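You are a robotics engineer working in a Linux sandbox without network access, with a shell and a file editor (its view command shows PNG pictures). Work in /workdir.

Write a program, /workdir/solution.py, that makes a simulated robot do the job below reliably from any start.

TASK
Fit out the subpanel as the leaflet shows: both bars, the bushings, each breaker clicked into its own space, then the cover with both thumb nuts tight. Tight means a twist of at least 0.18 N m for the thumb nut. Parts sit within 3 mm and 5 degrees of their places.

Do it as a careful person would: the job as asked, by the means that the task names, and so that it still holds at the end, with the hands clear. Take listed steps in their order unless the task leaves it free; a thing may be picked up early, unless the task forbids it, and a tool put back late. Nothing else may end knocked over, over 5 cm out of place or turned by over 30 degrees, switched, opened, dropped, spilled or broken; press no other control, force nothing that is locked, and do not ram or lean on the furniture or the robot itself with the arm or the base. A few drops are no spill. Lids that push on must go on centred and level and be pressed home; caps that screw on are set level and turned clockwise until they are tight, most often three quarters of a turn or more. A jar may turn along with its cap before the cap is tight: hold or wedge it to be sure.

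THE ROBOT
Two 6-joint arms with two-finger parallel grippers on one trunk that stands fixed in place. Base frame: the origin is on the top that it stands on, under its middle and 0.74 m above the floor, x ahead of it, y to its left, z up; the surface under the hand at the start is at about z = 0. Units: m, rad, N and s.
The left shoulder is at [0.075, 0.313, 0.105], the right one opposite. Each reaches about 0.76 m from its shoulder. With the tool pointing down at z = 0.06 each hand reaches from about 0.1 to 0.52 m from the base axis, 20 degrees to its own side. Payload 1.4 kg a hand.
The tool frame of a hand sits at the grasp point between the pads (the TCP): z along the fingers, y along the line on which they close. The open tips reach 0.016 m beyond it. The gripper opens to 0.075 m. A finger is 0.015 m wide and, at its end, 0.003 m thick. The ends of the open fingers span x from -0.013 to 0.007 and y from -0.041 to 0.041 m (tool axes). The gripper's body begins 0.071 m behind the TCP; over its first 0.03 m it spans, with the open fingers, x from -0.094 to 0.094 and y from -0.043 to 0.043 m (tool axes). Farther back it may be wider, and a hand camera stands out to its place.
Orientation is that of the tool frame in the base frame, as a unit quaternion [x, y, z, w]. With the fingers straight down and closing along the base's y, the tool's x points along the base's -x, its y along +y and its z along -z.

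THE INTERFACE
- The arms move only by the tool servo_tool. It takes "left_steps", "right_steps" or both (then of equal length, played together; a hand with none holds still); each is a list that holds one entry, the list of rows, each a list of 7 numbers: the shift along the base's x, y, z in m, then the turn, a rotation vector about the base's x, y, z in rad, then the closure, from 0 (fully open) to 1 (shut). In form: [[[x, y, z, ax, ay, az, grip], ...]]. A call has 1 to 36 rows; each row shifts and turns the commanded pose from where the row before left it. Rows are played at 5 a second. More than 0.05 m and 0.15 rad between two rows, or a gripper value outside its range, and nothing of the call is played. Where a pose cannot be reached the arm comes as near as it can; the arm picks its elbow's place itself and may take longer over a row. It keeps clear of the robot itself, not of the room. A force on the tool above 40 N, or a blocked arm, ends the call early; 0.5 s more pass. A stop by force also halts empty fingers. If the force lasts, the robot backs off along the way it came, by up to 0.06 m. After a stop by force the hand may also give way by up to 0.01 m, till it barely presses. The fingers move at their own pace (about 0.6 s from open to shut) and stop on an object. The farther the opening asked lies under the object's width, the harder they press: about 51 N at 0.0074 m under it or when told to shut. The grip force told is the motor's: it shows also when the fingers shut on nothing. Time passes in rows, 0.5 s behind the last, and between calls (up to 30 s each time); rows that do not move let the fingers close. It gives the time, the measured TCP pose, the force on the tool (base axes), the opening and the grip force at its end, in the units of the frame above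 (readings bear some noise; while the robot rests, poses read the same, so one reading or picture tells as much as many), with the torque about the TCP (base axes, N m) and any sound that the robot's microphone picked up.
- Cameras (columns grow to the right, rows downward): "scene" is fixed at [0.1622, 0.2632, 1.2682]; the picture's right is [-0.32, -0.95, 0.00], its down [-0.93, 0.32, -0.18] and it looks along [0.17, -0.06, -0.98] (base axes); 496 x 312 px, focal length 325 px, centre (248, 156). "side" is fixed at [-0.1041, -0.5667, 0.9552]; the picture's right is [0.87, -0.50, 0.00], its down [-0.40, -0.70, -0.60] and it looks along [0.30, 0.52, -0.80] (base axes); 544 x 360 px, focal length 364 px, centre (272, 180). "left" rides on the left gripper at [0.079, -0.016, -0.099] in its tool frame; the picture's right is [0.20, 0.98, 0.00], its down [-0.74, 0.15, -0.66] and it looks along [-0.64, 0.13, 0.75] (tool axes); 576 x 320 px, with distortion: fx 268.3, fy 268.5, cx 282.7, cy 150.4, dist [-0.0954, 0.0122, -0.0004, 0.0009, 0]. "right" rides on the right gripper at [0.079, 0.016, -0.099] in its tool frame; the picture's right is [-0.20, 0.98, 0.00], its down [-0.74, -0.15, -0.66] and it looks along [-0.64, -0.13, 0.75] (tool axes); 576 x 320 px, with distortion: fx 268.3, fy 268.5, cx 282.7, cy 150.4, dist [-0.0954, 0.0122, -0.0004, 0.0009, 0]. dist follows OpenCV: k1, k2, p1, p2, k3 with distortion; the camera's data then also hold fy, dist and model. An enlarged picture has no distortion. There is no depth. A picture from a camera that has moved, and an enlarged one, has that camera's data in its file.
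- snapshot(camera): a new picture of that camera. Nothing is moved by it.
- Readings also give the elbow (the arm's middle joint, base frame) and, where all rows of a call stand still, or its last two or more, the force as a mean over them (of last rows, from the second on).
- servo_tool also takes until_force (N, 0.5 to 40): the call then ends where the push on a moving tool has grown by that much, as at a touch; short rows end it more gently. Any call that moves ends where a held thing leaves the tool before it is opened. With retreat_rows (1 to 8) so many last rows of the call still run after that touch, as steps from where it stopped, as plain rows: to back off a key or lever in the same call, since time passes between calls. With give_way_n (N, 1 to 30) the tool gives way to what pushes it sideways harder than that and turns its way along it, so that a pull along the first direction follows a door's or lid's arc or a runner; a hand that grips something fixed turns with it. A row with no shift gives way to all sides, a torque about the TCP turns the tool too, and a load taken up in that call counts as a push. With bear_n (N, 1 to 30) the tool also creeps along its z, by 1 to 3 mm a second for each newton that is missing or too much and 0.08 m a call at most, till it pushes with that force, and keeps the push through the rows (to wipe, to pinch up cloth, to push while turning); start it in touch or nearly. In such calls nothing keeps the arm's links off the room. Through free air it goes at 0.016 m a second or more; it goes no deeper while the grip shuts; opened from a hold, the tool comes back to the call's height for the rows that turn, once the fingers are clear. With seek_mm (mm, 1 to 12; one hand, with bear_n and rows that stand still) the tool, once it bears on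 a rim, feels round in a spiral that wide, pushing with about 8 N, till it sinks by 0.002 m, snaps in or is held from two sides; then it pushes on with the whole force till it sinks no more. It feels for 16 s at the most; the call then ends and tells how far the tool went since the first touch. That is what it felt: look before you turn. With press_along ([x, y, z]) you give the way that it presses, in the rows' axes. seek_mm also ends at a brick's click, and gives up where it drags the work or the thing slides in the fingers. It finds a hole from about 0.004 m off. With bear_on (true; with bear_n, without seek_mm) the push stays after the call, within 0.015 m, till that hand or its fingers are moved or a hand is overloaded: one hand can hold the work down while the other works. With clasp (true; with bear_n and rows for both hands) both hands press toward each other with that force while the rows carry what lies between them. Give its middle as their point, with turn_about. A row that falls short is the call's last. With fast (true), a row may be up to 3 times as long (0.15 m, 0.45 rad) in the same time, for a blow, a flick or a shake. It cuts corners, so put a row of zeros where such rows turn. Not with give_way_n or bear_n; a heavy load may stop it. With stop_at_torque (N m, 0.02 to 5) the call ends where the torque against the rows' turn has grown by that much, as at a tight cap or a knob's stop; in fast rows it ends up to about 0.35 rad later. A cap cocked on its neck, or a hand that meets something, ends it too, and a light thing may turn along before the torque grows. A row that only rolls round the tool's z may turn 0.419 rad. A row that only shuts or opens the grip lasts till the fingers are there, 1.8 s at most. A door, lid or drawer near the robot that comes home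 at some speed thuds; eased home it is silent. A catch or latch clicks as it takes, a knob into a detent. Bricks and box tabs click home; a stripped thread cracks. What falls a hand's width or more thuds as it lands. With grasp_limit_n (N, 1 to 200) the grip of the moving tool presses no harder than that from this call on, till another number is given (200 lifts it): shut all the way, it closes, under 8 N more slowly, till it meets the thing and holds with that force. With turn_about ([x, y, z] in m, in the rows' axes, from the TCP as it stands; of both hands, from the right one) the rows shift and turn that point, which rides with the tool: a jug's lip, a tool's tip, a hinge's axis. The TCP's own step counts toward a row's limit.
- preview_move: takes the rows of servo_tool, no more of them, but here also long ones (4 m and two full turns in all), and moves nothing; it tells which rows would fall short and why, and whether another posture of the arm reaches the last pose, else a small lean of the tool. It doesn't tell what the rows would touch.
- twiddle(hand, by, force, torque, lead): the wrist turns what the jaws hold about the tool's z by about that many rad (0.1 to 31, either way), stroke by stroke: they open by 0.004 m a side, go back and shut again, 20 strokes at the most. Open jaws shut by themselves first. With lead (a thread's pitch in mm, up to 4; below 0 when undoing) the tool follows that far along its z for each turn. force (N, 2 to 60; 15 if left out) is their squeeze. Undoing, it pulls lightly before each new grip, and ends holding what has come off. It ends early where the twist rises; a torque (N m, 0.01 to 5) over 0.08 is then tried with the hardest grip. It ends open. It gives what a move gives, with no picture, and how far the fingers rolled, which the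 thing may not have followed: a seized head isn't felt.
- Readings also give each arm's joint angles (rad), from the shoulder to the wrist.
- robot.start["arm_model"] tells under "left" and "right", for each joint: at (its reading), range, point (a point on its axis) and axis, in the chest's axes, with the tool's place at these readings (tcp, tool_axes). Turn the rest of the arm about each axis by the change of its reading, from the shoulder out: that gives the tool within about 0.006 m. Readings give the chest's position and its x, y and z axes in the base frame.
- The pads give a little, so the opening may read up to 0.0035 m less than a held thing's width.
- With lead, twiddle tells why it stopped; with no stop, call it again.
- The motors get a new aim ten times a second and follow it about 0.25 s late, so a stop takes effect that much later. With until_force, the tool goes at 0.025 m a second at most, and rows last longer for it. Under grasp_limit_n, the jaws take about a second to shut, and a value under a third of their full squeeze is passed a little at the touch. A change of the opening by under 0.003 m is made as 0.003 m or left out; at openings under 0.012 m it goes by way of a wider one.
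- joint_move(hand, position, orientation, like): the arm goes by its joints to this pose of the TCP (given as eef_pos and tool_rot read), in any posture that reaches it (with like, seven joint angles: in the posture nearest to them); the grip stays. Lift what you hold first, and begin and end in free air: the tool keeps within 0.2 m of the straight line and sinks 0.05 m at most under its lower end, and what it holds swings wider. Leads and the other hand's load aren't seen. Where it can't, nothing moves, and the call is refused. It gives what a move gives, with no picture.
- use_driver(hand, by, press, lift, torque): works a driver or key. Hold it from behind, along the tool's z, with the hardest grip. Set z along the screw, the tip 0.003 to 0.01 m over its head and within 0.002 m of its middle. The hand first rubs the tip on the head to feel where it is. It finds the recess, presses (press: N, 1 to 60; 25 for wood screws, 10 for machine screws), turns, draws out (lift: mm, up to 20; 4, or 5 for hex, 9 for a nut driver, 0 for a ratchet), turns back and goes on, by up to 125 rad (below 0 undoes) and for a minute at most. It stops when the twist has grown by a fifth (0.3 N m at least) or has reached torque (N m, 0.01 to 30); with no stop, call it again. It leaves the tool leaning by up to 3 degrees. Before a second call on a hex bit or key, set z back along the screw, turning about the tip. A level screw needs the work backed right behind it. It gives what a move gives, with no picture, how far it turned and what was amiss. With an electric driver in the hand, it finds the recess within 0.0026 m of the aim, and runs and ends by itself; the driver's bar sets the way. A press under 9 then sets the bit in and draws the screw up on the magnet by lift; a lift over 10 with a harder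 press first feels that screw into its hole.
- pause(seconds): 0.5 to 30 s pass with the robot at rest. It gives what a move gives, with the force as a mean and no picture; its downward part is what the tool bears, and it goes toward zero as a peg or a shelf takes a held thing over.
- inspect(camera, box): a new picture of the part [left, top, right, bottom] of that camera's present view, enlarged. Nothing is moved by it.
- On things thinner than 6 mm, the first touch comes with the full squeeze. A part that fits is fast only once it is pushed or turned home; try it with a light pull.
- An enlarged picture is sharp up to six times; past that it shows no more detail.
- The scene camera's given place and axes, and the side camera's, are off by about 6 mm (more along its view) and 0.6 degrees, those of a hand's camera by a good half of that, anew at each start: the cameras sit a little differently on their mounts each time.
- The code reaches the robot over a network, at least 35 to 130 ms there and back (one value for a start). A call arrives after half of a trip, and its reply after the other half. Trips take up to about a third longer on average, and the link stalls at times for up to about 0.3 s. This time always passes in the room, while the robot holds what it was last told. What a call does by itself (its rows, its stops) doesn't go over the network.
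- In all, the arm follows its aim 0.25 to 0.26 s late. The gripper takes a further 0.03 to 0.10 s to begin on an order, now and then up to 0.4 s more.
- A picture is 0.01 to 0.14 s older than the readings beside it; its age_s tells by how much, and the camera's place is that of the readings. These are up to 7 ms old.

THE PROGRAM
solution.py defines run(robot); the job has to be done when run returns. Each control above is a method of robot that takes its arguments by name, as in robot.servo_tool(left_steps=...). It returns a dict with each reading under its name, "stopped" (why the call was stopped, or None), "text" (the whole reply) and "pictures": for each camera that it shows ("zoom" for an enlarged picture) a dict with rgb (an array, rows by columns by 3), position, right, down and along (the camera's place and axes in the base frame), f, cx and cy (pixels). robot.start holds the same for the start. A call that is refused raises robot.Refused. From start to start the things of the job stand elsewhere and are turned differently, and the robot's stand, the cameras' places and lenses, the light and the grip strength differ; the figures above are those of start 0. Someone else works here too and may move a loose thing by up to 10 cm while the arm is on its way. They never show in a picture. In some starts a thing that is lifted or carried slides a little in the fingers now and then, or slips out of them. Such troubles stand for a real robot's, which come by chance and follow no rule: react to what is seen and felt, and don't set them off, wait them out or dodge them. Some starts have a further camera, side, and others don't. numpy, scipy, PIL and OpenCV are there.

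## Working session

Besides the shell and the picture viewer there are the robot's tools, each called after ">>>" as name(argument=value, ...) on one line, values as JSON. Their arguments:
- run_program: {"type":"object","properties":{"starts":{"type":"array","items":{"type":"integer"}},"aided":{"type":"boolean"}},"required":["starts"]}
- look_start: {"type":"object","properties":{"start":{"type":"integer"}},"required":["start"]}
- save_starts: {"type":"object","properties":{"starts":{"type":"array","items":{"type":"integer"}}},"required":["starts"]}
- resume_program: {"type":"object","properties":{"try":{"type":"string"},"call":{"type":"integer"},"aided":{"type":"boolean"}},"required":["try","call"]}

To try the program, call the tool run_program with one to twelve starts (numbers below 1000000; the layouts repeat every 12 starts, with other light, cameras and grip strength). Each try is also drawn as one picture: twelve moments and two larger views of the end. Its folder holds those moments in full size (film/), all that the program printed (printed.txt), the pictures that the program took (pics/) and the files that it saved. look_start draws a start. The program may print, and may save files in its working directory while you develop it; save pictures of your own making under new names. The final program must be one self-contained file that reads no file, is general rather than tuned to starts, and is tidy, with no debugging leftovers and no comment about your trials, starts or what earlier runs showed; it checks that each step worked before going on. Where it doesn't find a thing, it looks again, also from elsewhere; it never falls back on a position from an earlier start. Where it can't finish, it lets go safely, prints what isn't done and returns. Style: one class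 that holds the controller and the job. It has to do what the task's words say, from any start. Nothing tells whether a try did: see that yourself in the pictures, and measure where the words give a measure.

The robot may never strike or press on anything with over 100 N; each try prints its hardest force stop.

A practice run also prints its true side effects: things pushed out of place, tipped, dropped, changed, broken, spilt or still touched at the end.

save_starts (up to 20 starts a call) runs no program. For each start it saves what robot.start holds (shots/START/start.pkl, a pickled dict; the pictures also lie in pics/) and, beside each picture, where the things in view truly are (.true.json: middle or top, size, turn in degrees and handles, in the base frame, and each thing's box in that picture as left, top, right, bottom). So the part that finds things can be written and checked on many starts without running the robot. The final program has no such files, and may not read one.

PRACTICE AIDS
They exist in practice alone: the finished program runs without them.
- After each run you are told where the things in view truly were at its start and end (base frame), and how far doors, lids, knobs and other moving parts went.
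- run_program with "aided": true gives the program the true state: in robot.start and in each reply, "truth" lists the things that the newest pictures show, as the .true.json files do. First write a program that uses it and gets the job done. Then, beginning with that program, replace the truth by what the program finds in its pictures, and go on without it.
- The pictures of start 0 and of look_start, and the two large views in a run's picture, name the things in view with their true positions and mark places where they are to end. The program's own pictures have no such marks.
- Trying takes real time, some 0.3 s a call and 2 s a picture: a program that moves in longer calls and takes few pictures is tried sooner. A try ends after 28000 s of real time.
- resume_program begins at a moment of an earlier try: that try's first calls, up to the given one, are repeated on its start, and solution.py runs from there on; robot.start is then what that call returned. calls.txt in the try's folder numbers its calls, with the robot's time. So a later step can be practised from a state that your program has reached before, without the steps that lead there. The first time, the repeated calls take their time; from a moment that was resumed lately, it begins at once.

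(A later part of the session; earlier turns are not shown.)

```bash
cd /workdir; cat src/g_move.py
```

```text
    # ------------------------------------------------------------ room to move

    def other(self, a):
        return self.arms[a is self.arms[0]]

    def obstacles(self, skip=None):
        return ([(t.kind.shape, self.place_of(t), BYSTANDERS.get(t.kind.name, 0)) for t in self.things
                 if t is not skip and (t.parent is None or t.parent is self.box)]
                + [(FOOT, pose([*a.base, 0]), 0) for a in self.arms])

    def over_slats(self, points):
        i, j = np.moveaxis(np.rint((points[..., :2] - TABLE_CORNER) / CELL).astype(int).clip(0, np.array(TABLE_CELLS) - 1), -1, 0)
        return np.hypot(self.to_slats[i, j], np.maximum(points[..., 2] - 0.012, 0))

    def room(self, a, postures, gap, skip=None, beside=None, most=0.025):
        """For postures of an arm, the least room that is left round it, and the height of its lowest point.

        The thing named by skip is left out, whether it lies or is held; beside is the other arm's posture.
        """
        frames, b = links(a.base, postures), self.other(a)
        local, needs = hand_points(a.name, gap)
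        points, bodies, stout = apply(frames[6], local), capsules(frames), np.zeros(len(needs))
        if a.held and a.held is not skip:
            skin = apply(a.held.T, a.held.kind.skin)
            points = np.concatenate([points, apply(frames[6], skin)], 1)
            needs, stout = np.r_[needs, 0.02 * norm(skin, axis=1)], np.r_[stout, 0.1 * norm(skin, axis=1)]
        lowest, own = points[..., 2].min(1), (from_capsules(points, bodies[:3]) - stout).min(1)
        balls = [(p + t * (q - p), radius + 0.008) for p, q, radius in bodies[3:] for t in (0.33, 0.67, 1)]
        points = np.concatenate([points, np.stack([p for p, _ in balls], 1)], 1)
        needs = np.r_[needs, [radius for _, radius in balls]]
        theirs = links(b.base, self.posture(b) if beside is None else beside)
        theirs = POLE + capsules(theirs) + [(theirs[5][:3, 3], theirs[6][:3, 3], 0.11)]
        around = np.minimum(from_capsules(points, theirs) - 0.005 - needs, 3 * (points[..., 2] - needs))
        if skip is None or skip.kind.name != "cover":
            around = np.minimum(around, self.over_slats(points) - needs)
        return np.min([own, around.min(1), clearance(self.obstacles(skip), points, needs, most)], 0), lowest

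    def nearest(self, a, T):
        """The posture that brings the tool to a place, leaning from the pose as far as the joints need it."""
        offsets, q = self.x[a.slot][OFFSETS], inverse(a.base, T)[0]
        low, high = JOINT_LOW + offsets + [0.05, 0.05, 0.45, 0.05, 0.05, 0.05], JOINT_HIGH + offsets - 0.05
        if (q > low).all() and (q < high).all():
            return q
        return least_squares(lambda q: untwist(inv(T) @ forward(a.base, q)) * np.repeat([60, 1], 3),
                             q.clip(low + 0.01, high - 0.01), bounds=(low, high), max_nfev=30).x

    def clear_way(self, a, corners, gap):
        """Postures along straight lines between some, if they keep clear of everything and, far from the ends, high."""
        way = np.vstack([corners[0]] + [np.linspace(p, q, int(np.abs(q - p).max() / 0.025) + 2)[1:] for p, q in zip(corners, corners[1:])])
        T = forward(a.base, way)
        gone = np.r_[0, np.cumsum(norm(np.diff(T[:, :3, 3], axis=0), axis=1) + 0.05 * norm(np.diff(way, axis=0), axis=1))]
        i = np.unique(np.r_[np.searchsorted(gone, np.arange(0, gone[-1], 0.012)), len(way) - 1])
        room, lowest = self.room(a, way[i], gap)
        from_ends = np.array([gone[i], gone[-1] - gone[i]])
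        need_room = np.minimum(room[[0, -1], None] - 0.002 - 0.3 * np.maximum(room[[0, -1], None], 0) + 0.12 * from_ends, 0.015).min(0)
        need_height = np.minimum(lowest[[0, -1], None] - 0.012 + 0.45 * from_ends, 0.078).min(0)
        return way if (room >= need_room).all() and (lowest >= need_height).all() else None

    def route(self, a, goal, gap):
        """A clear way to a posture: straight, or lifted at the ends, or by way of postures higher up."""
        ends, rng = (self.posture(a), goal), np.random.default_rng(0)
        if self.room(a, goal[None], gap)[0][0] < -2 * MM:
            raise RuntimeError(f"the {a.name} arm has no room where it is to go")
        first, last = ([q] + [self.nearest(a, shifted(forward(a.base, q), dz * UP)) for dz in (0.025, 0.05, 0.08)] for q in ends)
        trials = [first[:i] + last[:j][::-1] for i, j in ((1, 1), (2, 2), (3, 3), (4, 4), (1, 3), (3, 1), (2, 4), (4, 2))]
        for share, i, j in [(share, i, j) for share in (0.4, 1) for i, j in ((3, 3), (1, 1), (4, 4), (1, 4), (4, 1))]:
            raised = [q + share * (np.r_[q[0], RAISED, 0, q[5]] - q) for q in (first[i - 1], last[j - 1])]
            trials.append(first[:i] + raised + last[:j][::-1])
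        for _ in range(60):
            i, j = rng.integers(1, 5, 2)
            middle = (ends[0] + ends[1]) / 2
            raised = [np.r_[q[0], RAISED, 0, q[5]] + rng.normal(size=6) * [0.3, 0.3, 0.3, 0.3, 0.3, 0.5]
                      for q in (ends if rng.random() < 0.6 else [middle])]
            trials.append(first[:i] + [q.clip(JOINT_LOW + 0.1, JOINT_HIGH - 0.1) for q in raised] + last[:j][::-1])
        for corners in trials:
            way = self.clear_way(a, corners, gap)
            if way is not None:
                return way
        raise RuntimeError(f"the {a.name} arm finds no clear way")

    # ------------------------------------------------------------ moving

    def play(self, a, poses, **options):
        """Lead the tool through poses, as its readings go. Tells why it was stopped, if it was."""
        poses = [a.read, *poses]
        rows = [[*map(float, B[:3, 3] - A[:3, 3]), *map(float, rotvec(B @ inv(A))), float(np.clip(1 - a.opening / OPEN, 0, 1))]
                for A, B in zip(poses, poses[1:])]
        for first in range(0, len(rows), 36):
            self.read(self.robot.servo_tool(**{a.name + "_steps": [rows[first:first + 36]]}, **options))
            if self.reply["stopped"]:
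                break
        return self.reply["stopped"]

    def reading_for(self, a, q):
        """What the tool's pose reads when the joints truly stand at q."""
        learnt = self.x[a.slot]
        return forward(a.base, q - bend(a.base, q - bend(a.base, q, learnt), learnt))

    def travel(self, a, goal, opening=None, alone=False):
        """Go to a posture by a clear way, after the other arm has made room."""
        b = self.other(a)
        if not alone and np.abs(self.posture(b) - self.parking(b)).max() > 0.15:
            self.travel(b, self.parking(b), alone=True)
        if opening is not None and opening < a.opening - 0.003:
            self.set_fingers(a, opening)
        way = self.route(a, goal, a.gap if opening is None else opening)
        a.opening = a.opening if opening is None or a.gap < opening else opening
        T = forward(a.base, way)
        effort = np.r_[0, np.cumsum(np.max([norm(np.diff(T[:, :3, 3], axis=0), axis=1) / 0.042, norm(rotvec(T[1:] @ inv(T[:-1])), axis=1) / 0.13,
                                            np.abs(np.diff(way, axis=0)).max(1) / 0.16], 0) + 1e-9)]
        rows = int(effort[-1]) + 5
        pace = np.minimum(np.minimum(np.arange(rows), np.arange(rows)[::-1]) * 0.3 + 0.2, 1)
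        at = np.cumsum(pace) / pace.sum() * effort[-1]
        poses = [self.reading_for(a, q) for q in np.array([np.interp(at, effort, column) for column in way.T]).T]
        stopped = self.play(a, poses)
        if stopped or distance(a.read, poses[-1])[0] > 0.015:
            raise RuntimeError(f"the {a.name} arm was held up on its way: {stopped}")
        if opening is not None and opening != a.opening:
            self.set_fingers(a, opening)

    def parking(self, a):
        return np.r_[np.sign(a.base[1]) * 1.9, RAISED, 0, 0]

    def glide(self, a, T, speed=0.06, **options):
        """Move the tool straight to a true pose nearby. Tells why it was stopped, if it was."""
        goal = self.reading_for(a, inverse(a.base, T @ inv(twist(self.x[a.slot][LOCAL])))[0])
        shift, angle = distance(a.read, goal)
        rows = int(max(shift / (0.2 * speed), angle / (60 * speed))) + 1
        return self.play(a, [between(a.read, goal, (i + 1) / rows) for i in range(rows)], **options)

    def settle(self, a, T, within=0.6 * MM, tries=4, speed=0.06):
        """Bring the tool to a true pose nearby, through free air, and make up for the joints' friction."""
        for _ in range(tries):
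            shift, angle = distance(self.tool(a), T)
            if shift < within and angle < 0.3 + 0.5 * within / MM:
                break
            stopped = self.glide(a, T, speed)
            if stopped:
                raise RuntimeError(f"the {a.name} hand was held up: {stopped}")

    def set_fingers(self, a, opening, **options):
        a.opening = opening
        self.play(a, [a.read], **options)

    # ------------------------------------------------------------ planning how a thing gets to its place

    def strain(self, a, thing, places, grasps, exact=True, slack=0.0):
        """The cost of holding a thing at places by grasps; only the exact one heeds what is in the way."""
        q, margin = self.reach(a, np.array(places)[:, None] @ np.array([g.G for g in grasps]).reshape(-1, 4, 4))
        cost = np.where(margin > -0.02 * slack, 0.35 * np.exp(-np.maximum(margin, 0) / 0.15), np.inf)
        which = np.isfinite(cost)
        if exact and which.any():
            openings = np.broadcast_to([g.opening for g in grasps], cost.shape)[which]
            room = self.room(a, q[which], openings, thing, self.parking(self.other(a)), 0.012)[0]
            cost[which] += np.where(room > -MM * slack, 1.5 * np.exp(-np.maximum(room, 0) / 0.003), np.inf)
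        return cost

    def reach(self, a, tools):
        """Postures for tool poses, and what the joints have to spare (rad) there and a little higher up."""
        offsets = self.x[a.slot][OFFSETS]
        q, margin = inverse(a.base, tools, offsets)
        return q, np.minimum(margin - 0.055, inverse(a.base, shifted(tools, 0.02 * UP), offsets)[1] - 0.02)

    def first_grasps(self, thing, banned):
        """The grasps to plan with, and what it costs each arm to begin with each."""
        grasps, here = list(thing.kind.grasps), self.place_of(thing)
        if thing.parent is not None and thing.parent is not self.box:
            grasps.append(NS(**{**vars(thing.grasp), "G": inv(thing.T)}))
            return grasps, np.array([[np.inf] * (len(grasps) - 1) + [0 if a is thing.parent else np.inf] for a in self.arms])

        def costs(some):
            cost = np.array([self.strain(a, thing, [here], some)[0] for a in self.arms])
            for a, T in banned:
                cost[self.arms.index(a), [max(np.divide(distance(here @ g.G, T), (0.012, 12))) < 1 for g in some]] = np.inf
            return cost

        begin = costs(grasps)
        if (begin + [g.cost for g in grasps]).min() > 1.5:
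            odd = odd_grasps(thing.kind, here, lambda tools: np.any([self.reach(a, tools)[1] > 0 for a in self.arms], 0))
            cost = costs(odd)
            best = np.argsort(cost.min(0) + [g.cost for g in odd])[:8]
            grasps, begin = grasps + [odd[i] for i in best], np.c_[begin, cost[:, best]]
        return grasps, begin

    def free_spots(self, thing):
        """Spots on the table where a thing could be put down, with the cost of each."""
        radius = norm((thing.kind.shape.corners - thing.kind.shape.centre)[:, :2], axis=1).max()
        spots = grid(600, 20) + [0, self.box.T[1, 3], 0.01]
        spots = spots[(spots[:, 0] > 0.05) & (spots[:, 0] < 0.53)]
        obstacles = self.obstacles(thing) + [(SLAB, self.place_of(t) * [[1], [1], [0], [1]] + np.diag([0, 0, 1, 0]), 0)
                                             for t in self.loose() if t is not thing and t.kind.name == "cover"]
        room = np.min([clearance(obstacles, spots[:, None], np.zeros(1), radius + 0.07), self.over_slats(spots),
                       from_capsules(spots, POLE), *[norm(spots[:, :2] - a.base, axis=1) - 0.09 for a in self.arms]], 0) - radius
        picked = []
        for i in np.argsort(norm(spots - self.box.T[:3, 3], axis=1) / 10 - room):
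            if room[i] > 0.015 and all(norm(spots[i] - spots[j]) > 0.045 for j in picked):
                picked.append(i)
        return spots[picked] * [1, 1, 0], 0.8 * np.exp(-room[picked] / 0.02)

    def plan(self, thing, goals, banned=()):
        """The next carry on the cheapest way to one of the goals: arm, grasp, where to, and whether that is the goal.

        Arms and grasps change at spots on the table. What is in the way is only worked out for the spots on that way.
        Banned are pairs of an arm and a tool pose that have failed.
        """
        k, here = thing.kind, self.place_of(thing)
        grasps, begin = self.first_grasps(thing, banned)
        own = np.array([g.cost for g in grasps]) + 1
        at_goals = np.array([[self.fitting_strain(a, thing, goal, grasps, banned) for a in self.arms] for goal in goals])
        places, stay, at_places = [], np.zeros(0), np.zeros((0, *begin.shape))
        if np.isfinite(begin.min()) and (begin + own + at_goals.min(0)).min() > 2.4:
            spots, costs = self.free_spots(thing)
            costs += 0.6 * (norm(spots - here[:3, 3], axis=1) + norm(spots - self.box.T[:3, 3], axis=1))
            lying = max(k.rests, key=lambda rest: rest[2, :3] @ here[2, :3])
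            for rest in [k.rests[0]] + [lying] * (lying is not k.rests[0]):
                more = [shifted(rz(yaw) @ rest, spot) for spot in spots for yaw in range(0, 360, 15)]
                above = [i for i, g in enumerate(grasps) if (rest is lying if g.odd else self.above_table(rest @ g.G, g.opening))]
                table = np.full((len(more), *begin.shape), np.inf)
                for n, a in enumerate(self.arms) if more else ():
                    table[:, n, above] = self.strain(a, thing, more, [grasps[i] for i in above], False) + 0.1
                places, at_places, stay = places + more, np.concatenate([at_places, table]), np.r_[stay, np.repeat(costs, 24)]
        exact, regular = np.zeros(len(places), bool), np.where([g.odd for g in grasps], np.inf, own)
        while exact.sum() < 200:
            onward, from_place = at_goals.min(0), np.full(len(places), np.inf)
            for _ in range(3 if places else 0):
                from_place = stay + 0.025 * exact.sum() * ~exact + (at_places + regular + onward).min((1, 2))
                onward = np.minimum(onward, (at_places + from_place[:, None, None]).min(0))
            total, carries = begin + own + onward, []
            cost = total.min()
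            if not np.isfinite(cost):
                break
            while len(carries) < 5 and (not carries or carries[-1][2] is not None):
                n, i = np.unravel_index(total.argmin(), total.shape)
                p = None if at_goals[:, n, i].min() <= onward[n, i] else (at_places[:, n, i] + from_place).argmin()
                carries.append((n, i, p))
                total = total if p is None else at_places[p] + regular + onward
            unsure = [p for _, _, p in carries if p is not None and not exact[p]]
            if not unsure:
                n, i, p = carries[0]
                return NS(thing=thing, arm=self.arms[n], grasp=grasps[i], final=p is None, cost=cost,
                          place=goals[at_goals[:, n, i].argmin()] if p is None else places[p])
            for p in unsure:
                exact[p] = True
                for n, a in enumerate(self.arms):
                    chosen = np.flatnonzero(np.isfinite(at_places[p, n]))
                    at_places[p, n, chosen] = self.strain(a, thing, [places[p]], [grasps[i] for i in chosen])[0]
        return None

    @staticmethod
    def above_table(T, opening):
        points, needs = hand_points("left", opening)
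        return (points @ T[2, :3] + T[2, 3] > needs).all()

    def fitting_strain(self, a, thing, goal, grasps, banned):
        """The cost of holding a thing in its place, or as near to it as the fingers can go."""
        cost = np.array([g.fitting for g in grasps])
        which = np.flatnonzero(np.isfinite(cost))
        short = np.array([self.held_short(thing.kind, grasps[i]) for i in which])
        raised = [NS(G=shifted(grasps[i].G, height * UP), opening=grasps[i].opening) for i, height in zip(which, short)]
        cost[which] += self.strain(a, thing, [goal], raised)[0] + 40 * short
        for b, T in banned:
            cost[which[[b is a and max(np.divide(distance(goal @ g.G, T), (0.012, 8))) < 1 for g in raised]]] = np.inf
        return cost

    @staticmethod
    def held_short(k, grasp):
        """How far above its seat a thing has to be let go, so that the fingers stay off the box's rim."""
        if k.name != "bushing" or grasp.axis != 0:
            return 0.0
        tips = apply(grasp.G, finger_points(0.032, 2 * MM))
        return (RIM + 3 - NOTCH_SEAT) * MM - tips[np.abs(tips[:, 1]) < 0.008, 2].min()
```

```bash
cd /workdir; cat src/h_job.py
```

```text
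    # ------------------------------------------------------------ getting to know the room

    def look(self, source, first=(), every_rest=False):
        v = self.picture(source)
        self.check(v, first)
        if source is self.scene or self.lacking(STOCK):
            self.search(v, every_rest)
        return v

    def lacking(self, names):
        """Whether a thing was lost from its place, or one of these kinds is still to be found."""
        return any(t.lost for t in self.things) or any(self.missing(name) for name in names if name != "carton")

    def survey(self, names):
        """Look over the table from above until these kinds are found, with the arms out of the way if need be."""
        for swing in (None, 1.9, 0.6, 2.45, -0.3):
            for a in self.arms if swing is not None else ():
                if not a.held:
                    self.travel(a, np.r_[np.sign(a.base[1]) * swing, RAISED, 0, 0], alone=True)
            self.look(self.scene, every_rest=swing is not None and self.busy)
            if not self.lacking(names):
                break

    def viewpoints(self, a, point):
        """Postures with plenty of room, from which a hand's camera sees a point well."""
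        azimuth, rng = np.arctan2(*(point[:2] - a.base)[::-1]), np.random.default_rng(1)
        Q = rng.uniform([azimuth - 0.9, -0.5, 0.9, 0.2, -0.8, -1.9], [azimuth + 0.9, 0.9, 2.2, 1.45, 0.8, 1.9], (30000, 6))
        x, y, z = apply(inv(forward(a.base, Q) @ a.lens), point[None])[:, 0].T
        Q = Q[(z > 0.2) & (z < 0.38) & (np.abs(x / z) < 0.35) & (np.abs(y / z + 0.15) < 0.15) & (np.abs(Q[:, 0]) < 2.4)][:200]
        if not len(Q):
            return Q
        room, lowest = self.room(a, Q, OPEN, beside=self.parking(self.other(a)), most=0.05)
        return Q[(room > 0.04) & (lowest > 0.12)]

    def calibrate(self, a, count):
        """Look at the box from very different postures, to learn where the hand and its camera truly are."""
        Q, used = self.viewpoints(a, apply(self.box.T, self.box.kind.shape.centre)), []
        for n in range(count):
            far = np.min([norm((Q - q) * [1, 1.5, 1.5, 1.5, 1.5, 0.7], axis=1) for q in used], 0) if used else np.zeros(len(Q))
            used.append(Q[(far - 0.2 * np.abs(Q - self.posture(a)).max(1)).argmax()])
            self.travel(a, used[-1])
            self.look(a) if n > 1 else self.check(self.picture(a))

    def sweep(self, names):
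        """Go over the table with the hands' cameras, from where a thing was last seen, until these kinds are found."""
        start = next((self.place_of(t)[:3, 3] for t in self.things if t.lost), self.box.T[:3, 3]) * [1, 1, 0]
        points = [p for p in grid(1600, 170) + start if -0.15 < p[0] < 0.72 and abs(p[1] - self.box.T[1, 3]) < 0.75]
        for point in sorted(points, key=lambda p: norm(p - start)):
            a = min(self.arms, key=lambda a: abs(norm(point[:2] - a.base) - 0.38) + 0.1 * (norm(a.q - self.parking(a)) < 0.3))
            Q = self.viewpoints(a, point)
            if len(Q) and not a.held and any(map(self.missing, names)):
                steep = (forward(a.base, Q) @ a.lens)[:, 2, 2]
                self.travel(a, Q[(steep + 0.15 * np.abs(Q - self.posture(a)).max(1)).argmin()])
                self.look(a, every_rest=self.busy)

    # ------------------------------------------------------------ taking and putting down

    def hover(self, a, T, opening=None):
        self.travel(a, self.nearest(a, shifted(T, HOVER * UP)), opening)

    def rise(self, a, height=HOVER):
        self.settle(a, forward(a.base, self.nearest(a, shifted(self.tool(a), height * UP))), 5 * MM, speed=0.08)

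    def corners_of(self, thing, grow=0.0):
        s = thing.kind.shape
        return apply(self.place_of(thing), s.corners + grow * np.sign(s.corners - s.centre))

    def look_down(self, a, first=()):
        """Make sure that all lies as it is known to, before the hand goes down."""
        count = len(self.x)
        self.look(a, first)
        if any(t.lost for t in self.things) or len(self.x) > count:
            raise RuntimeError("a thing is not where it was")

    def take(self, a, thing, g):
        """Pick a thing up by a grasp."""
        k = thing.kind
        self.hover(a, thing.T @ g.G, g.opening)
        for _ in range(3):
            self.fade(thing.slot, 1, spread(1, 1, 0, 0, 0, 1.5))
            self.look_down(a, [thing])
            over = self.nearest(a, shifted(thing.T @ g.G, HOVER * UP))
            shift, angle = distance(self.tool(a), forward(a.base, over))
            if shift < 0.008 and angle < 6:
                break
            self.travel(a, over)
        if k.name != "cover":
            self.observe(self.picture(a, self.corners_of(thing, 0.004)), thing)
        T = thing.T @ g.G
        self.banned.append((a, T))
        if not np.isfinite(self.strain(a, thing, [thing.T], [g], slack=1.0)).all():
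            raise RuntimeError(f"there is no room to take the {k.name} this way")
        self.settle(a, shifted(T, 0.022 * UP), 2.5 * MM, 2, 0.08)
        self.settle(a, shifted(T, 0.006 * UP), 1.5 * MM, 2)
        self.settle(a, T, 1.0 * MM, 2)
        self.set_fingers(a, 0.0)
        if not g.width - 0.005 < a.gap < g.opening - 0.006:
            self.let_go(a, g)
            raise RuntimeError(f"the fingers did not close on the {k.name}")
        self.hand_over(thing, a, self.tool(a) @ inv(g.G), spread(*[0.1] * 6))
        self.loosen(thing, spread(2, 1, 2, 8, 8, 8) if g.odd else spread(1, 0.2, 1, 0.5, 0.8, 0.5))
        thing.grasp = g
        self.banned.pop()
        self.rise(a, 0.03)
        self.look_at_load(a)

    def holds(self, a):
        """Whether the fingers still have their thing between them."""
        if a.held and a.gap < a.held.grasp.width - 0.005:
            a.held.lost = True
            self.hand_over(a.held, None, self.place_of(a.held), spread(*[5] * 6))
        return a.held is not None

    def look_at_load(self, a, v=None):
        """See how the thing in a hand sits; it may have slid in the fingers."""
        thing = a.held
        if not self.holds(a):
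            raise RuntimeError(f"the {thing.kind.name} has left the fingers")
        v = v or self.picture(a, self.corners_of(thing, 0.008))
        self.loosen(thing, spread(0.4, 0.05, 0.4, 0.1, 0.5, 0.1))
        H, place, s = self.sensitivity(v, thing), self.place_of(thing), thing.kind.shape
        L = np.kron(np.eye(2), self.tool(a)[:3, :3]) @ lever(apply(thing.T, s.centre) - [0, 0, 0.01])
        still, slid = (track(v, thing.kind, place, H @ self.P @ H.T + spread(*[0.2] * 6) + L @ doubt @ L.T)
                       for doubt in (0 * SLIDE, SLIDE))
        if slid.match > still.match + 0.08 and slid.count > 0.5 * still.count:
            self.hand_over(thing, a, slid.T, spread(*[0.2] * 6))
            self.loosen(thing, spread(1.5, 0.2, 1.5, 0.5, 3, 0.5))
        return self.observe(v, thing)

    def let_go(self, a, grasp):
        self.set_fingers(a, grasp.opening)
        self.rise(a)

    def carry_to(self, a, place):
        return place @ inv(a.held.T)

    def put_down(self, a, place):
        """Set the thing in a hand down on the table."""
        thing = a.held
        self.hover(a, self.carry_to(a, place))
        self.look_down(a)
        self.look_at_load(a)
        T = self.carry_to(a, place)
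        self.settle(a, shifted(T, 0.010 * UP), 2.0 * MM, 2)
        self.settle(a, shifted(T, 0.003 * UP), 1.2 * MM, 2)
        self.glide(a, shifted(T, -1.0 * MM * UP), 0.02)
        self.hand_over(thing, None, settled(thing.kind, self.place_of(thing)), spread(1.5, 1.5, 0.1, 0.1, 0.1, 2))
        self.let_go(a, thing.grasp)

    def fetch(self, name, seats):
        """Get a thing of a kind into a hand, held so that it can go into one of its seats (box frame)."""
        for _ in range(8):
            goals, held = [self.box.T @ seat for seat in seats], [a.held for a in self.arms if a.held]
            plans = [self.plan(t, goals, self.banned) for t in held or self.loose() if t.kind.name == name]
            carry = min(filter(None, plans), key=lambda c: c.cost, default=None)
            if carry is None:
                self.banned.clear()
                raise RuntimeError(f"no way was found to fetch a {name}")
            if not held:
                self.take(carry.arm, carry.thing, carry.grasp)
            if carry.final:
                return carry.arm, inv(self.box.T) @ carry.place
            self.put_down(carry.arm, carry.place)
        raise RuntimeError(f"the {name} did not get into a fitting grasp")

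    # ------------------------------------------------------------ fitting things into the box

    def held_at(self, a, seat, height, aside=(0, 0)):
        """The tool pose that holds a thing some height over its seat, and aside from it (mm)."""
        return self.box.T @ mm(*aside, height) @ seat @ inv(a.held.T)

    def misfit(self, thing, seat):
        """How far a thing is from a seat: shift (mm, box axes) and turn (degrees)."""
        T = inv(self.box.T) @ self.place_of(thing)
        return (T[:3, 3] - seat[:3, 3]) / MM, np.degrees(rotvec(T @ inv(seat)))

    def sight(self, a):
        """See the box and the thing in the hand in one picture."""
        v = self.picture(a)
        self.observe(v, self.box)
        self.look_at_load(a, v)

    def line_up(self, a, seat, entry):
        """Bring the thing in a hand to just over where it starts to enter its seat, clear of a neighbour."""
        aside = np.array([0, -5 if a.held.kind.cap else 0])
        self.travel(a, self.nearest(a, self.held_at(a, seat, entry + 25, aside)))
        self.sight(a)
        self.settle(a, self.held_at(a, seat, entry + 6, aside / 2), 2 * MM, 2)
        self.settle(a, self.held_at(a, seat, entry + 3), 1.2 * MM, 2)

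    def enter(self, a, seat, entry, height):
        """Lower the thing in a hand to a height (mm) over its seat; where it catches at the entry, try a little aside."""
        for aside in NUDGES:
            self.sight(a)
            self.settle(a, self.held_at(a, seat, entry + 2, aside), 0.6 * MM, 4)
            for force in (8, 10):
                self.glide(a, self.held_at(a, seat, height - 1, aside), 0.015, until_force=force)
                reached = self.misfit(a.held, seat)[0][2]
                if reached < height + 2:
                    return
            if reached < entry - 6:
                return
            self.settle(a, self.held_at(a, seat, entry + 3), 1.5 * MM, 3)
        raise RuntimeError(f"the {a.held.kind.name} does not go in")

    def press(self, a, force):
        """Press straight down up to a force or a snap, and ease off again. Tells whether it snapped."""
        for _ in range(12):
            stopped = self.play(a, [shifted(a.read, -2.5 * MM * UP)])
            if stopped or self.snapped or a.force[2] > force:
                break
        for _ in range(3):
            if a.force[2] > 5:
                self.play(a, [shifted(a.read, a.force[2] / 3.2 * MM * UP)])
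        return self.snapped

    def sits(self, a, thing, seat):
        """See whether a thing that was let go sits in its seat."""
        v = self.picture(a)
        self.observe(v, self.box)
        seen = self.observe(v, thing).seen
        shift, angles = self.misfit(thing, seat)
        return bool(seen) and norm(shift) < 2.2 and norm(angles[:2 if thing.kind.name == "nut" else 3]) < 3.5

    def push_home(self, a, thing, seat):
        """Press a bushing down with the tips of the shut fingers."""
        tips = pose(self.place_of(thing)[:3, 3], self.tool(a)[:3, :3]) @ mm(1, 0, -16)
        tips = shifted(tips, (26 + 6) * MM * UP)
        self.set_fingers(a, 0.0)
        self.settle(a, tips, 1.5 * MM, 3)
        self.glide(a, shifted(tips, -(7 + self.misfit(thing, seat)[0][2]) * MM * UP), 0.015, until_force=15)
        self.press(a, 15)
        self.rise(a)
        self.hand_over(thing, self.box, self.box.T @ seat, spread(0.7, 0.7, 4, 3, 3, 1))

    def install(self, a, seat):
        """Fit the thing in a hand into its seat, let go of it and check it."""
        thing, k = a.held, a.held.kind
        entry, short = ENTRY[k.family], self.held_short(k, thing.grasp) / MM
        self.line_up(a, seat, entry)
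        self.snapped = False
        self.enter(a, seat, entry, short)
        if not short and not self.press(a, 38 if k.cap else 15) and k.cap:
            self.rise(a, 0.02)
            raise RuntimeError(f"the {k.name} did not click in")
        self.hand_over(thing, self.box, self.box.T @ mm(z=short / 2) @ seat, spread(0.7, 0.7, 1.5 + short / 2, 1.5, 1.5, 1))
        self.let_go(a, thing.grasp)
        done = self.sits(a, thing, seat)
        if not done and k.name == "bushing" and norm(self.misfit(thing, seat)[0][:2]) < 3:
            self.push_home(a, thing, seat)
            done = self.sits(a, thing, seat)
        if not done and not k.cap:
            self.hand_over(thing, None, self.place_of(thing), spread(*[2] * 6))
            raise RuntimeError(f"the {k.name} does not sit right")

    # ------------------------------------------------------------ the job

    def recover(self):
        """Get the hands up and clear after a step has gone wrong."""
        for a in self.arms:
            if not self.holds(a) and a.opening < 0.01:
                self.set_fingers(a, 0.02)
            if self.room(a, self.posture(a)[None], a.gap)[0][0] < 0.005:
                self.glide(a, forward(a.base, self.nearest(a, shifted(self.tool(a), 0.03 * UP))))

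    def persist(self, what, work, *arguments):
        """Try a piece of work until it is done. Tells whether it was."""
        self.banned = []
        for attempt in range(10):
            try:
                if attempt:
                    self.recover()
                work(*arguments)
                return True
            except (RuntimeError, np.linalg.LinAlgError, self.robot.Refused) as trouble:
                print(f"{what}: {str(trouble)[:110]}")
        return False

    def prepare(self):
        self.survey(STOCK)
        if self.box is None:
            raise RuntimeError("the box was not found")
        near = min(self.arms, key=lambda a: abs(a.base[1] - self.box.T[1, 3]))
        self.calibrate(self.other(near), 6)
        self.calibrate(near, 8)
        self.busy = True

    def fit_out(self, name, seats):
        self.survey([name])
        if self.missing(name):
            self.sweep([name])
        self.things = [t for t in self.things if not t.lost]
        self.install(*self.fetch(name, seats))


ENTRY = {"bar": 10, "bushing": RIM - NOTCH_SEAT, "breaker": 11, "cover": POST_TOP - RIM, "nut": POST_TOP - RIM - 2}
NUDGES = [(0, 0), (0, 0), (1.2, 0), (-1.2, 0), (0, -1.2), (0, 1.2)]
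SLIDE = spread(3, 0.1, 3, 0.3, 7, 0.3)


def steps():
    """The leaflet's steps: the kind of thing and the poses (box frame) in any of which it sits right."""
    def either_way(T):
        return [T @ rz(90), T @ rz(-90)]
    found = [("neutral bar", either_way(mm(BAR_X, BAR_Y, BAR_SEAT))), ("ground bar", either_way(mm(BAR_X, -BAR_Y, BAR_SEAT)))]
    found += [("bushing", either_way(mm(WALL_X, y, NOTCH_SEAT))) for y in NOTCHES]
    left = 4 * PITCH
    for colour in BREAKERS:
        width = PITCH * (2 if colour == "orange" else 1)
        found.append((colour + " breaker", [mm(RAIL_X, left - width / 2, RAIL_TOP)]))
        left -= width
    return found + [("cover", [mm(z=RIM)])] + [("nut", [mm(POST_X, y, RIM + 2)]) for y in (POST_Y, -POST_Y)]
```

```bash
cd /workdir; cat src/c_view.py src/d_find.py
```

```text
# ---------------------------------------------------------------- pictures

def view(picture, place=None):
    """An undistorted picture with its camera; place overrides where the camera is said to be."""
    if place is None:
        axes = np.c_[picture["right"], picture["down"], picture["along"]]
        place = pose(picture["position"], Rotation.from_matrix(axes).as_matrix())
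    rgb = np.asarray(picture["rgb"])
    return NS(rgb=rgb, T=place, f=picture["f"], c=np.array([picture["cx"], picture["cy"]]) - 0.5,
              grey=cv2.GaussianBlur(np.sqrt(rgb.astype(np.float32) + 10) * 20, (0, 0), 0.8),
              blind=np.zeros(rgb.shape[:2], np.uint8), strokes={}, odds=None)


def pixels(v, points):
    X = apply(inv(v.T), points)
    return v.c + v.f * X[..., :2] / np.maximum(X[..., 2:], 1e-3)


def on_level(v, uv, height):
    """Where the rays of pixels meet a level plane."""
    rays = np.concatenate([(uv - v.c) / v.f, np.ones(uv.shape[:-1] + (1,))], -1) @ v.T[:3, :3].T
    return v.T[:3, 3] + rays * (height - v.T[2, 3]) / np.minimum(rays[..., 2:], -1e-3)


def paint(image, v, points, value=1):
    """Fill the outline that a convex body has in a picture."""
    points = points[apply(inv(v.T), points)[:, 2] > 0.01]
    if len(points) > 2:
        corners = np.round(pixels(v, points).clip(-5000, 5000)).astype(np.int32)
        cv2.fillConvexPoly(image, cv2.convexHull(corners), value)


def hidden(hulls, eye, points):
    rays = points - eye
    end = 1 - 0.6 * MM / norm(rays, axis=1)
    out = np.zeros(len(points), bool)
    for hull in hulls:
        rate = rays @ hull[:, :3].T
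        with np.errstate(divide="ignore", invalid="ignore"):
            t = -(hull[:, :3] @ eye + hull[:, 3] + 5e-5) / rate
        enter, leave = np.where(rate < 0, t, 0).max(1), np.where(rate > 0, t, 9).min(1)
        out |= (enter < leave) & (enter < end) & (leave > 0)
    return out


def in_sight(v, s, T, points, facing, others=()):
    """Indices of a shape's points that face the camera and that nothing covers."""
    world = apply(T, points)
    uv = pixels(v, world)
    i = np.flatnonzero(facing & (uv > 3).all(1) & (uv < np.array(v.blind.shape[::-1]) - 4).all(1))
    i = i[v.blind[uv[i, 1].astype(int), uv[i, 0].astype(int)] == 0]
    for other, place in [(s, T), *others]:
        back = inv(place)
        i = i[~hidden(other.hulls, apply(back, v.T[:3, 3]), apply(back, world[i]))]
    return i


def seen_edges(v, s, T, others=()):
    rays = apply(inv(T), v.T[:3, 3]) - s.edge
    one, two = (rays * s.side1).sum(1) > 0, (rays * s.side2).sum(1) > 0
    return in_sight(v, s, T, s.edge, np.where(s.rounded, one ^ two, one | two), others)


def edge_normals(v, s, T, i):
    uv = pixels(v, apply(T, s.edge[i]))
    t = pixels(v, apply(T, s.edge[i] + 1e-4 * s.along[i])) - uv
    t /= norm(t, axis=1)[:, None] + 1e-12
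    return uv, np.c_[-t[:, 1], t[:, 0]]


def steps_across(v, uv, n, reach):
    """Offsets and strengths of the changes in colour on short lines across edges."""
    k = np.arange(-reach - 1, reach + 1.01, 0.5)
    profile = 0
    for aside in (-1.5, 0, 1.5):
        grid = ((uv + aside * np.c_[n[:, 1], -n[:, 0]])[:, None] + k[:, None] * n[:, None]).astype(np.float32)
        profile = profile + cv2.remap(v.grey, grid[..., 0], grid[..., 1], cv2.INTER_LINEAR,
                                      borderMode=cv2.BORDER_REPLICATE) / 3
    change = norm(profile[:, 2:] - profile[:, :-2], axis=2)
    before, here, after = change[:, :-2], change[:, 1:-1], change[:, 2:]
    peak = (here >= before) & (here > after)
    offset = k[2:-2] + 0.25 * (before - after) / np.minimum(before - 2 * here + after, -1e-6)
    return np.where(peak, offset, 99), np.where(peak, here, 0)


def about(centre, x):
    """A shift and a turn about a point."""
    R = rot(x[3:])
    return pose(centre + x[:3] - R @ centre, R)


def apart(s, T, old):
    """The shift and the turn about its middle that bring a shape from an old pose to T."""
    return np.r_[apply(T, s.centre) - apply(old, s.centre), rotvec(T @ inv(old))]


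def lever(arm):
    """How a point moves with a shift and a turn about another that lies an arm's length before it."""
    return np.block([[np.eye(3), np.cross(arm, np.eye(3))], [np.zeros((3, 3)), np.eye(3)]])


def pixel_rates(v, points, centre):
    """How the pixels of points move (n, 2, 6) with a shift and a turn about a centre."""
    X = apply(inv(v.T), points)
    pull = (np.eye(2, 3) - X[:, :2, None] / X[:, 2:, None] * UP) * v.f / X[:, 2:, None] @ v.T[:3, :3].T
    return np.concatenate([pull, np.cross((points - centre)[:, None], pull)], -1)


def fit(v, s, T, doubt, reaches=(8, 5, 3, 2), others=(), prior=None):
    """Pull a shape's edges onto the picture's. doubt: the covariance of how far it may be from the prior."""
    prior, weight = T if prior is None else prior, inv(doubt)
    for reach in reaches:
        i = seen_edges(v, s, T, others)
        if len(i) < 12:
            return NS(T=T, match=0.0, count=0, info=np.zeros((6, 6)))
        uv, n = edge_normals(v, s, T, i)
        offset, strength = steps_across(v, uv, n, reach)
        trust, rows = strength ** 2 / (strength ** 2 + 49), np.arange(len(i))
        for again in range(4):
            world, centre = apply(T, s.edge[i]), apply(T, s.centre)
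            now = ((pixels(v, world) - uv) * n).sum(1)
            scale = max(reach / (1.5 + again), 0.7)
            j = (trust * np.sqrt(strength + 5) / (1 + ((offset - now[:, None]) / scale) ** 2)).argmax(1)
            miss = offset[rows, j] - now
            w = trust[rows, j] / (1 + (miss / scale) ** 2) ** 2 / 4
            J = (n[:, :, None] * pixel_rates(v, world, centre)).sum(1)
            info = J.T @ (J * w[:, None])
            T = about(centre, np.linalg.solve(info + weight, J.T @ (w * miss) - weight @ apart(s, T, prior))) @ T
    return NS(T=T, match=float((trust[rows, j] * (np.abs(miss) < 1.2)).mean()), count=len(i), info=info)


def strokes(v, blur):
    """For eight directions, how clearly the picture has an edge across them."""
    if blur not in v.strokes:
        gx, gy = cv2.Sobel(v.grey, cv2.CV_32F, 1, 0) / 8, cv2.Sobel(v.grey, cv2.CV_32F, 0, 1) / 8
        xx, xy, yy = (gx * gx).sum(2), (gx * gy).sum(2), (gy * gy).sum(2)
        maps = []
        for a in np.arange(8) * np.pi / 8:
            share = (np.cos(a) ** 2 * xx + np.sin(2 * a) * xy + np.sin(a) ** 2 * yy) / (xx + yy + 40)
            maps.append(cv2.GaussianBlur((share * share * share * (v.blind == 0)).astype(np.float32), (0, 0), blur))
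        v.strokes[blur] = np.array(maps)
    return v.strokes[blur]


def lookup(maps, layer, uv):
    at = np.rint(uv).astype(int)
    return maps[layer, at[..., 1].clip(0, maps.shape[1] - 1), at[..., 0].clip(0, maps.shape[2] - 1)]


def edge_scores(v, s, T, shifts, others=(), blur=1.5):
    """How well a shape's edges lie on the picture's, for each of some shifts."""
    i = seen_edges(v, s, T, others)
    if len(i) < 12:
        return np.zeros(len(shifts))
    i = i[::max(1, len(i) // 200)]
    _, n = edge_normals(v, s, T, i)
    layer = np.round(np.arctan2(n[:, 1], n[:, 0]) * 8 / np.pi).astype(int) % 8
    return lookup(strokes(v, blur), layer, pixels(v, apply(T, s.edge[i]) + shifts[:, None])).mean(1)


def grid(reach, step, axes=((1, 0, 0), (0, 1, 0))):
    """Shifts (m) on a square grid in a plane; reach and step in mm."""
    k = np.arange(-int(reach / step), int(reach / step) + 1) * step * MM
    return np.stack(np.meshgrid(k, k), -1).reshape(-1, 2) @ np.array(axes, float)


# ---------------------------------------------------------------- finding things on the table

# Logarithms of brightness, red / green and blue / green against the wood: mean, then spread.
TONES = [("wood", (0.0, 0.0, 0.0), (0.05, 0.015, 0.033)), ("wood", (-0.15, 0.02, -0.04), (0.13, 0.022, 0.045)),
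         ("dark", (-0.70, -0.02, 0.08), (0.20, 0.04, 0.07)), ("grey", (-0.06, -0.05, 0.10), (0.17, 0.025, 0.04)),
         ("white", (0.17, -0.04, 0.08), (0.10, 0.03, 0.05)), ("red", (-0.70, 0.70, 0.0), (0.25, 0.20, 0.10)),
         ("orange", (-0.25, 0.32, -0.50), (0.20, 0.08, 0.16)), ("yellow", (0.0, 0.03, -0.72), (0.22, 0.06, 0.20)),
         ("blue", (-0.35, -0.32, 0.46), (0.22, 0.12, 0.14)), ("brass", (-0.32, 0.15, -0.50), (0.22, 0.05, 0.15)),
         ("brown", (-0.22, 0.11, -0.21), (0.20, 0.035, 0.06))]
ALIKE = [("grey", "white"), ("yellow", "brass")]


def bare_wood(v, tone):
    """The tone that the bare table has across a picture."""
    small = tone[2::4, 2::4]
    uv = np.stack(np.meshgrid(np.arange(small.shape[1]), np.arange(small.shape[0])), -1) * 4.0 + 2
    place = on_level(v, uv, 0.0)
    table = (v.blind[2::4, 2::4] == 0) & (np.abs(place[..., 0] - 0.3) < 0.36) & (np.abs(place[..., 1]) < 0.95)
    if table.sum() < 100:
        table[:] = True
    warmth = small[..., 1] - small[..., 2]
    light = table & (small[..., 0] > np.percentile(small[table][:, 0], 80) - 0.4)
    near = light & (warmth >= np.percentile(warmth[light], 50))
    wood = np.zeros_like(small) + np.median(small[near], 0)
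    span = float(np.sqrt(table.sum()))
    for blur, width in ((span / 4, 2.0), (span / 7, 1.5), (span / 12, 1.2), (span / 20, 1.0)):
        off = (small - wood) / width
        near = (v.blind[2::4, 2::4] == 0) & (np.abs(off) < [0.15, 0.04, 0.08]).all(-1) & (off[..., 2] - off[..., 1] < 0.06 / width)
        near = near.astype(np.float32) * np.where(table, 1, 0.3).astype(np.float32)
        wood += (cv2.GaussianBlur((small - wood) * near[..., None], (0, 0), blur)
                 / (cv2.GaussianBlur(near, (0, 0), blur)[..., None] + 0.05))
    return cv2.resize(wood, tone.shape[1::-1])


def read_colours(v):
    """For each colour and pixel, how strongly the pixel speaks for it (1) or against it (-1)."""
    logs = np.log(cv2.GaussianBlur(v.rgb.astype(np.float32), (0, 0), 0.8) + 4)
    tone = np.dstack([logs[..., 1], logs[..., 0] - logs[..., 1], logs[..., 2] - logs[..., 1]])
    tone -= bare_wood(v, tone)
    like = np.zeros((len(COLOURS),) + tone.shape[:2], np.float32)
    for colour, mean, width in TONES:
        far = sum(((tone[..., k] - mean[k]) / width[k]) ** 2 for k in range(3))
        like[COLOURS.index(colour)] += (1 + far / 8) ** -5.5 / np.prod(width) ** 0.5
    like /= like.sum(0) + 1e-9
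    for pair in ALIKE:
        both = [COLOURS.index(c) for c in pair]
        like[both] = like[both].sum(0)
    like[COLOURS.index("any")] = 1 - like[0]
    v.odds = (like - like[0]) * (v.blind == 0)
    v.odds[0] = -v.odds[COLOURS.index("any")]
    change = (cv2.Sobel(v.grey, cv2.CV_32F, 1, 0) ** 2 + cv2.Sobel(v.grey, cv2.CV_32F, 0, 1) ** 2).sum(2) / 64
    v.sharp = change / (change + 100)


def blot(v, bodies, grow=0):
    """Take convex bodies out of a picture."""
    mask = np.zeros_like(v.blind)
    for body in bodies:
        paint(mask, v, body)
    mask = cv2.dilate(mask, np.ones((2 * grow + 1,) * 2, np.uint8))
    v.blind |= mask
    for maps in [v.odds] * (v.odds is not None) + list(v.strokes.values()):
        maps[:, mask > 0] = 0


def solids_of(thing):
    return [apply(thing.T, solid) for solid in thing.kind.shape.solids]


def facing_spots(v, s, T, most=150):
    """Places, colours and shares of the points on a shape's near faces."""
    rays = apply(inv(T), v.T[:3, 3]) - s.spot
    area = s.area * (rays * s.facing).sum(1) / norm(rays, axis=1)
    i = np.flatnonzero(area > 0.05 * s.area)
    i = i[np.argsort((i * 0.618034) % 1)[:most]]
    return apply(T, s.spot[i]), s.tint[i], area[i] / area[i].sum()


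def around(v, k, T):
    """Points on the table just outside a thing's outline."""
    outline = cv2.convexHull(pixels(v, apply(T, k.shape.corners)).astype(np.float32))[:, 0]
    outline = np.vstack([outline, outline[:1]])
    length = np.r_[0, np.cumsum(norm(np.diff(outline, axis=0), axis=1))]
    at = np.linspace(0, length[-1], 40, endpoint=False)
    points = on_level(v, np.c_[np.interp(at, length, outline[:, 0]), np.interp(at, length, outline[:, 1])], 0.0)
    along = np.roll(points, -1, 0) - np.roll(points, 1, 0)
    out = np.cross(along, UP) / (norm(along, axis=1)[:, None] + 1e-9)
    return points + out * np.sign(((points - points.mean(0)) * out).sum()) * (3 * MM + 0.06 * k.size)


def colour_scores(v, k, T, shifts):
    points, tint, share = facing_spots(v, k.shape, T)
    return (lookup(v.odds, tint, pixels(v, points + shifts[:, None])) @ share
            + 0.4 * lookup(v.odds, 0, pixels(v, around(v, k, T) + shifts[:, None])).mean(1))


def judge(v, k, T, others=()):
    """How well a thing explains the picture, by colour and edges, and how much of it shows."""
    s, eye = k.shape, apply(inv(T), v.T[:3, 3])
    area = s.area * ((eye - s.spot) * s.facing).sum(1) / norm(eye - s.spot, axis=1)
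    front = np.flatnonzero(area > 0)
    front = front[~hidden(s.hulls, eye, s.spot[front])]
    i = in_sight(v, s, T, s.spot, area > 0, others)
    found = NS(kind=k, T=T, shown=area[i].sum() / max(area[front].sum(), 1e-9), colour=0.0, cap=0.0, edges=0.0, score=0.0)
    if len(i) >= 8:
        odds = lookup(v.odds, s.tint[i], pixels(v, apply(T, s.spot[i])))
        cap = s.tint[i] == COLOURS.index(k.cap or ("dark" if k.name in ("nut", "neutral bar") else k.key))
        found.colour = float(odds @ area[i] / area[i].sum())
        found.cap = float(odds[cap].mean()) if cap.any() else 0.0
        found.edges = fit(v, s, T, spread(*[0.2] * 6), (2,), others).match
        bare = lookup(v.odds, 0, pixels(v, around(v, k, T))).mean()
        found.score = 0.5 * found.colour + 0.2 * found.cap + 0.2 * bare + 1.5 * found.edges + 0.2 * min(found.shown, 0.7)
    return found


def level_spread(k):
    """How far a thing on the table may be from a first guess; the cover can lie aslant on its stand."""
    return spread(*{"cover": (8, 8, 6, 2.5, 2.5, 8), "leaflet": (8, 8, 3, 0.5, 1, 4)}.get(k.name, (6, 6, 0.5, 0.3, 0.3, 8)))


def polish(v, k, T, reach, swing):
    """The best fit within some mm and degrees of a pose on the table."""
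    s, shifts = k.shape, grid(reach, reach / 4)
    blur = max(1.5, round(reach / 10 * MM * v.f / norm(v.T[:3, 3] - T[:3, 3])))
    trials = [about(apply(T, s.centre), np.r_[0, 0, 0, 0, 0, rad(a)]) @ T for a in np.linspace(-swing, swing, 5)]
    scores = np.array([0.5 * colour_scores(v, k, t, shifts) + edge_scores(v, s, t, shifts, blur=blur) * blur / 1.5 for t in trials])
    a, b = np.unravel_index(scores.argmax(), scores.shape)
    return judge(v, k, fit(v, s, shifted(trials[a], shifts[b]), level_spread(k), (2 * blur + 2, blur + 2, 2)).T)


def search_at(v, k, seed, rests):
    """The best ways for a thing to lie where its main colour shows at a pixel."""
    s, tries = k.shape, []
    reach = max(0.4 * k.size, norm(s.centre - s.corners, axis=1).max() - k.size / 2) / MM
    shifts, step = grid(reach, reach / (5 if reach < 25 else 8)), 10 if k.size < 0.1 else 6
    for r in rests:
        for yaw in k.yaws(r, step):
            T = rz(yaw) @ k.rests[r]
            T = shifted(T, on_level(v, seed, 0.0) * [1, 1, 0])
            points, tint, share = facing_spots(v, s, T)
            share = share * ((tint == COLOURS.index(k.key)) + 1e-6)
            middle = share @ points / share.sum()
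            T = shifted(T, on_level(v, seed, middle[2]) - middle)
            scores = colour_scores(v, k, T, shifts)
            if k.key == "grey":
                scores += 2 * edge_scores(v, s, T, shifts)
            tries.append((scores.max(), shifted(T, shifts[scores.argmax()])))
    tries.sort(key=lambda t: -t[0])
    picked = []
    for score, T in tries:
        if score > max(0.2, 0.75 * tries[0][0]) and len(picked) < 5 and all(distance(T, o)[1] > 2.2 * step for o in picked):
            picked.append(T)
    return [polish(v, k, T, max(reach / 5, 3), step * 0.7) for T in picked]


def seeds(v, k):
    """Pixels within the arms' reach where a thing's main colour and edges are densest, the best first."""
    size = k.size * v.f / norm(v.T[:3, 3] - on_level(v, np.array(v.blind.shape[::-1]) / 2, 0.0))
    shrink = max(1, int(size / 8))
    colour, sharp = (cv2.GaussianBlur(cv2.resize(m, None, fx=1 / shrink, fy=1 / shrink, interpolation=cv2.INTER_AREA),
                                      (0, 0), size / shrink / 3.5)
                     for m in (v.odds[COLOURS.index(k.key)].clip(0, 1), v.sharp * (v.blind == 0)))
    pale = k.key in ("grey", "white")
    dense = (colour + 0.1) * sharp if pale else colour
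    rows, columns = np.nonzero((dense >= cv2.dilate(dense, np.ones((5, 5), np.uint8))) & (dense > (0.015 if pale else 0.15)))
    uv = ((np.c_[columns, rows] + 0.5) * shrink - 0.5)[np.argsort(-dense[rows, columns])]
    x, y, _ = on_level(v, uv, 0.0).T
    return uv[(x > -0.13) & (np.hypot(x - 0.06, np.abs(y) - 0.3) < 0.7 + k.size)], size


PLAUSIBLE, CERTAIN = 1.35, 1.85


def plausible(found, cap=0.0):
    return found.score > PLAUSIBLE and found.shown > 0.35 and (found.kind.cap is None or found.cap > cap)


def find(v, kinds, most, every_rest=False):
    """Up to so many things of these kinds, which share their main colour. Each is taken out of the picture."""
    things, doubtful, tried = [], [], []
    while len(things) < most:
        points, size = seeds(v, kinds[0])
        fresh = [p for p in points if all(norm(p - old) > size / 4 for old in tried)]
        if fresh and len(tried) < 2 * most + 8:
            tried.append(fresh[0])
            (x, y), r = fresh[0].astype(int), int(size) + 1
            for k in kinds:
                window = v.odds[COLOURS.index(k.cap or "any"), max(0, y - r):y + r, max(0, x - r):x + r]
                if (window > 0.5).sum() > 0.02 * size ** 2:
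                    doubtful += search_at(v, k, fresh[0], range(len(k.rests)) if every_rest else k.usual)
            if not any(f.score > CERTAIN and plausible(f) for f in doubtful):
                continue
        doubtful = sorted(filter(plausible, doubtful), key=lambda f: -f.score)
        if not doubtful:
            break
        things.append(doubtful.pop(0))
        blot(v, solids_of(things[-1]), 12 if kinds[0].name == "leaflet" else 2)
        doubtful = [judge(v, f.kind, f.T) for f in doubtful]
    return things


def track(v, k, T, doubt, others=()):
    """The best fit of a thing that is expected at T, give or take a covariance."""
    s, rng, starts = k.shape, np.random.default_rng(0), [T]
    i = seen_edges(v, s, T, others)
    if len(i) < 12:
        return fit(v, s, T, doubt, (2,), others)
    i = i[::max(1, len(i) // 120)]
    centre, root = apply(T, s.centre), np.linalg.cholesky(doubt)
    uv, n = edge_normals(v, s, T, i)
    layer = np.round(np.arctan2(n[:, 1], n[:, 0]) * 8 / np.pi).astype(int) % 8
    rates = pixel_rates(v, apply(T, s.edge[i]), centre) @ root
    wander = np.sqrt((rates ** 2).sum((1, 2)).mean())
    if wander > 1.2:
        points, tint, share = facing_spots(v, s, T, 80)
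        spots, spot_rates = pixels(v, points), pixel_rates(v, points, centre) @ root
        draws, width = 1.5 * rng.normal(size=(int(min(150 * wander, 3000)), 6)), 1.5
        for blur in [b for b in (6, 3) if b < wander / 2] + [1.5, 1.5]:
            scores = lookup(strokes(v, blur), layer, uv + np.moveaxis(rates @ draws.T, -1, 0)).mean(1) * blur / 1.5
            if v.odds is not None:
                scores += 0.3 * lookup(v.odds, tint, spots + np.moveaxis(spot_rates @ draws.T, -1, 0)) @ share
            best = draws[np.argsort(0.001 * (draws ** 2).sum(1) - scores)[:20]]
            width *= 0.45
            draws = np.vstack([best, np.repeat(best, 25, 0) + width * rng.normal(size=(500, 6))])
        picked = [np.zeros(6)]
        for draw in best:
            if len(picked) < 3 and all(np.sqrt(((rates @ (draw - old)) ** 2).sum(1).mean()) > 2.5 for old in picked):
                picked.append(draw)
        starts = [about(centre, root @ draw) @ T for draw in picked]
    fits = [fit(v, s, start, 4 * doubt, (5, 3, 2) if wander > 1.2 else (3, 2), others, T) for start in starts]
    for f in fits:
        off = apart(s, f.T, T)
        f.surprise = off @ np.linalg.solve(doubt, off)
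    return max(fits, key=lambda f: f.match - 0.002 * f.surprise)
```

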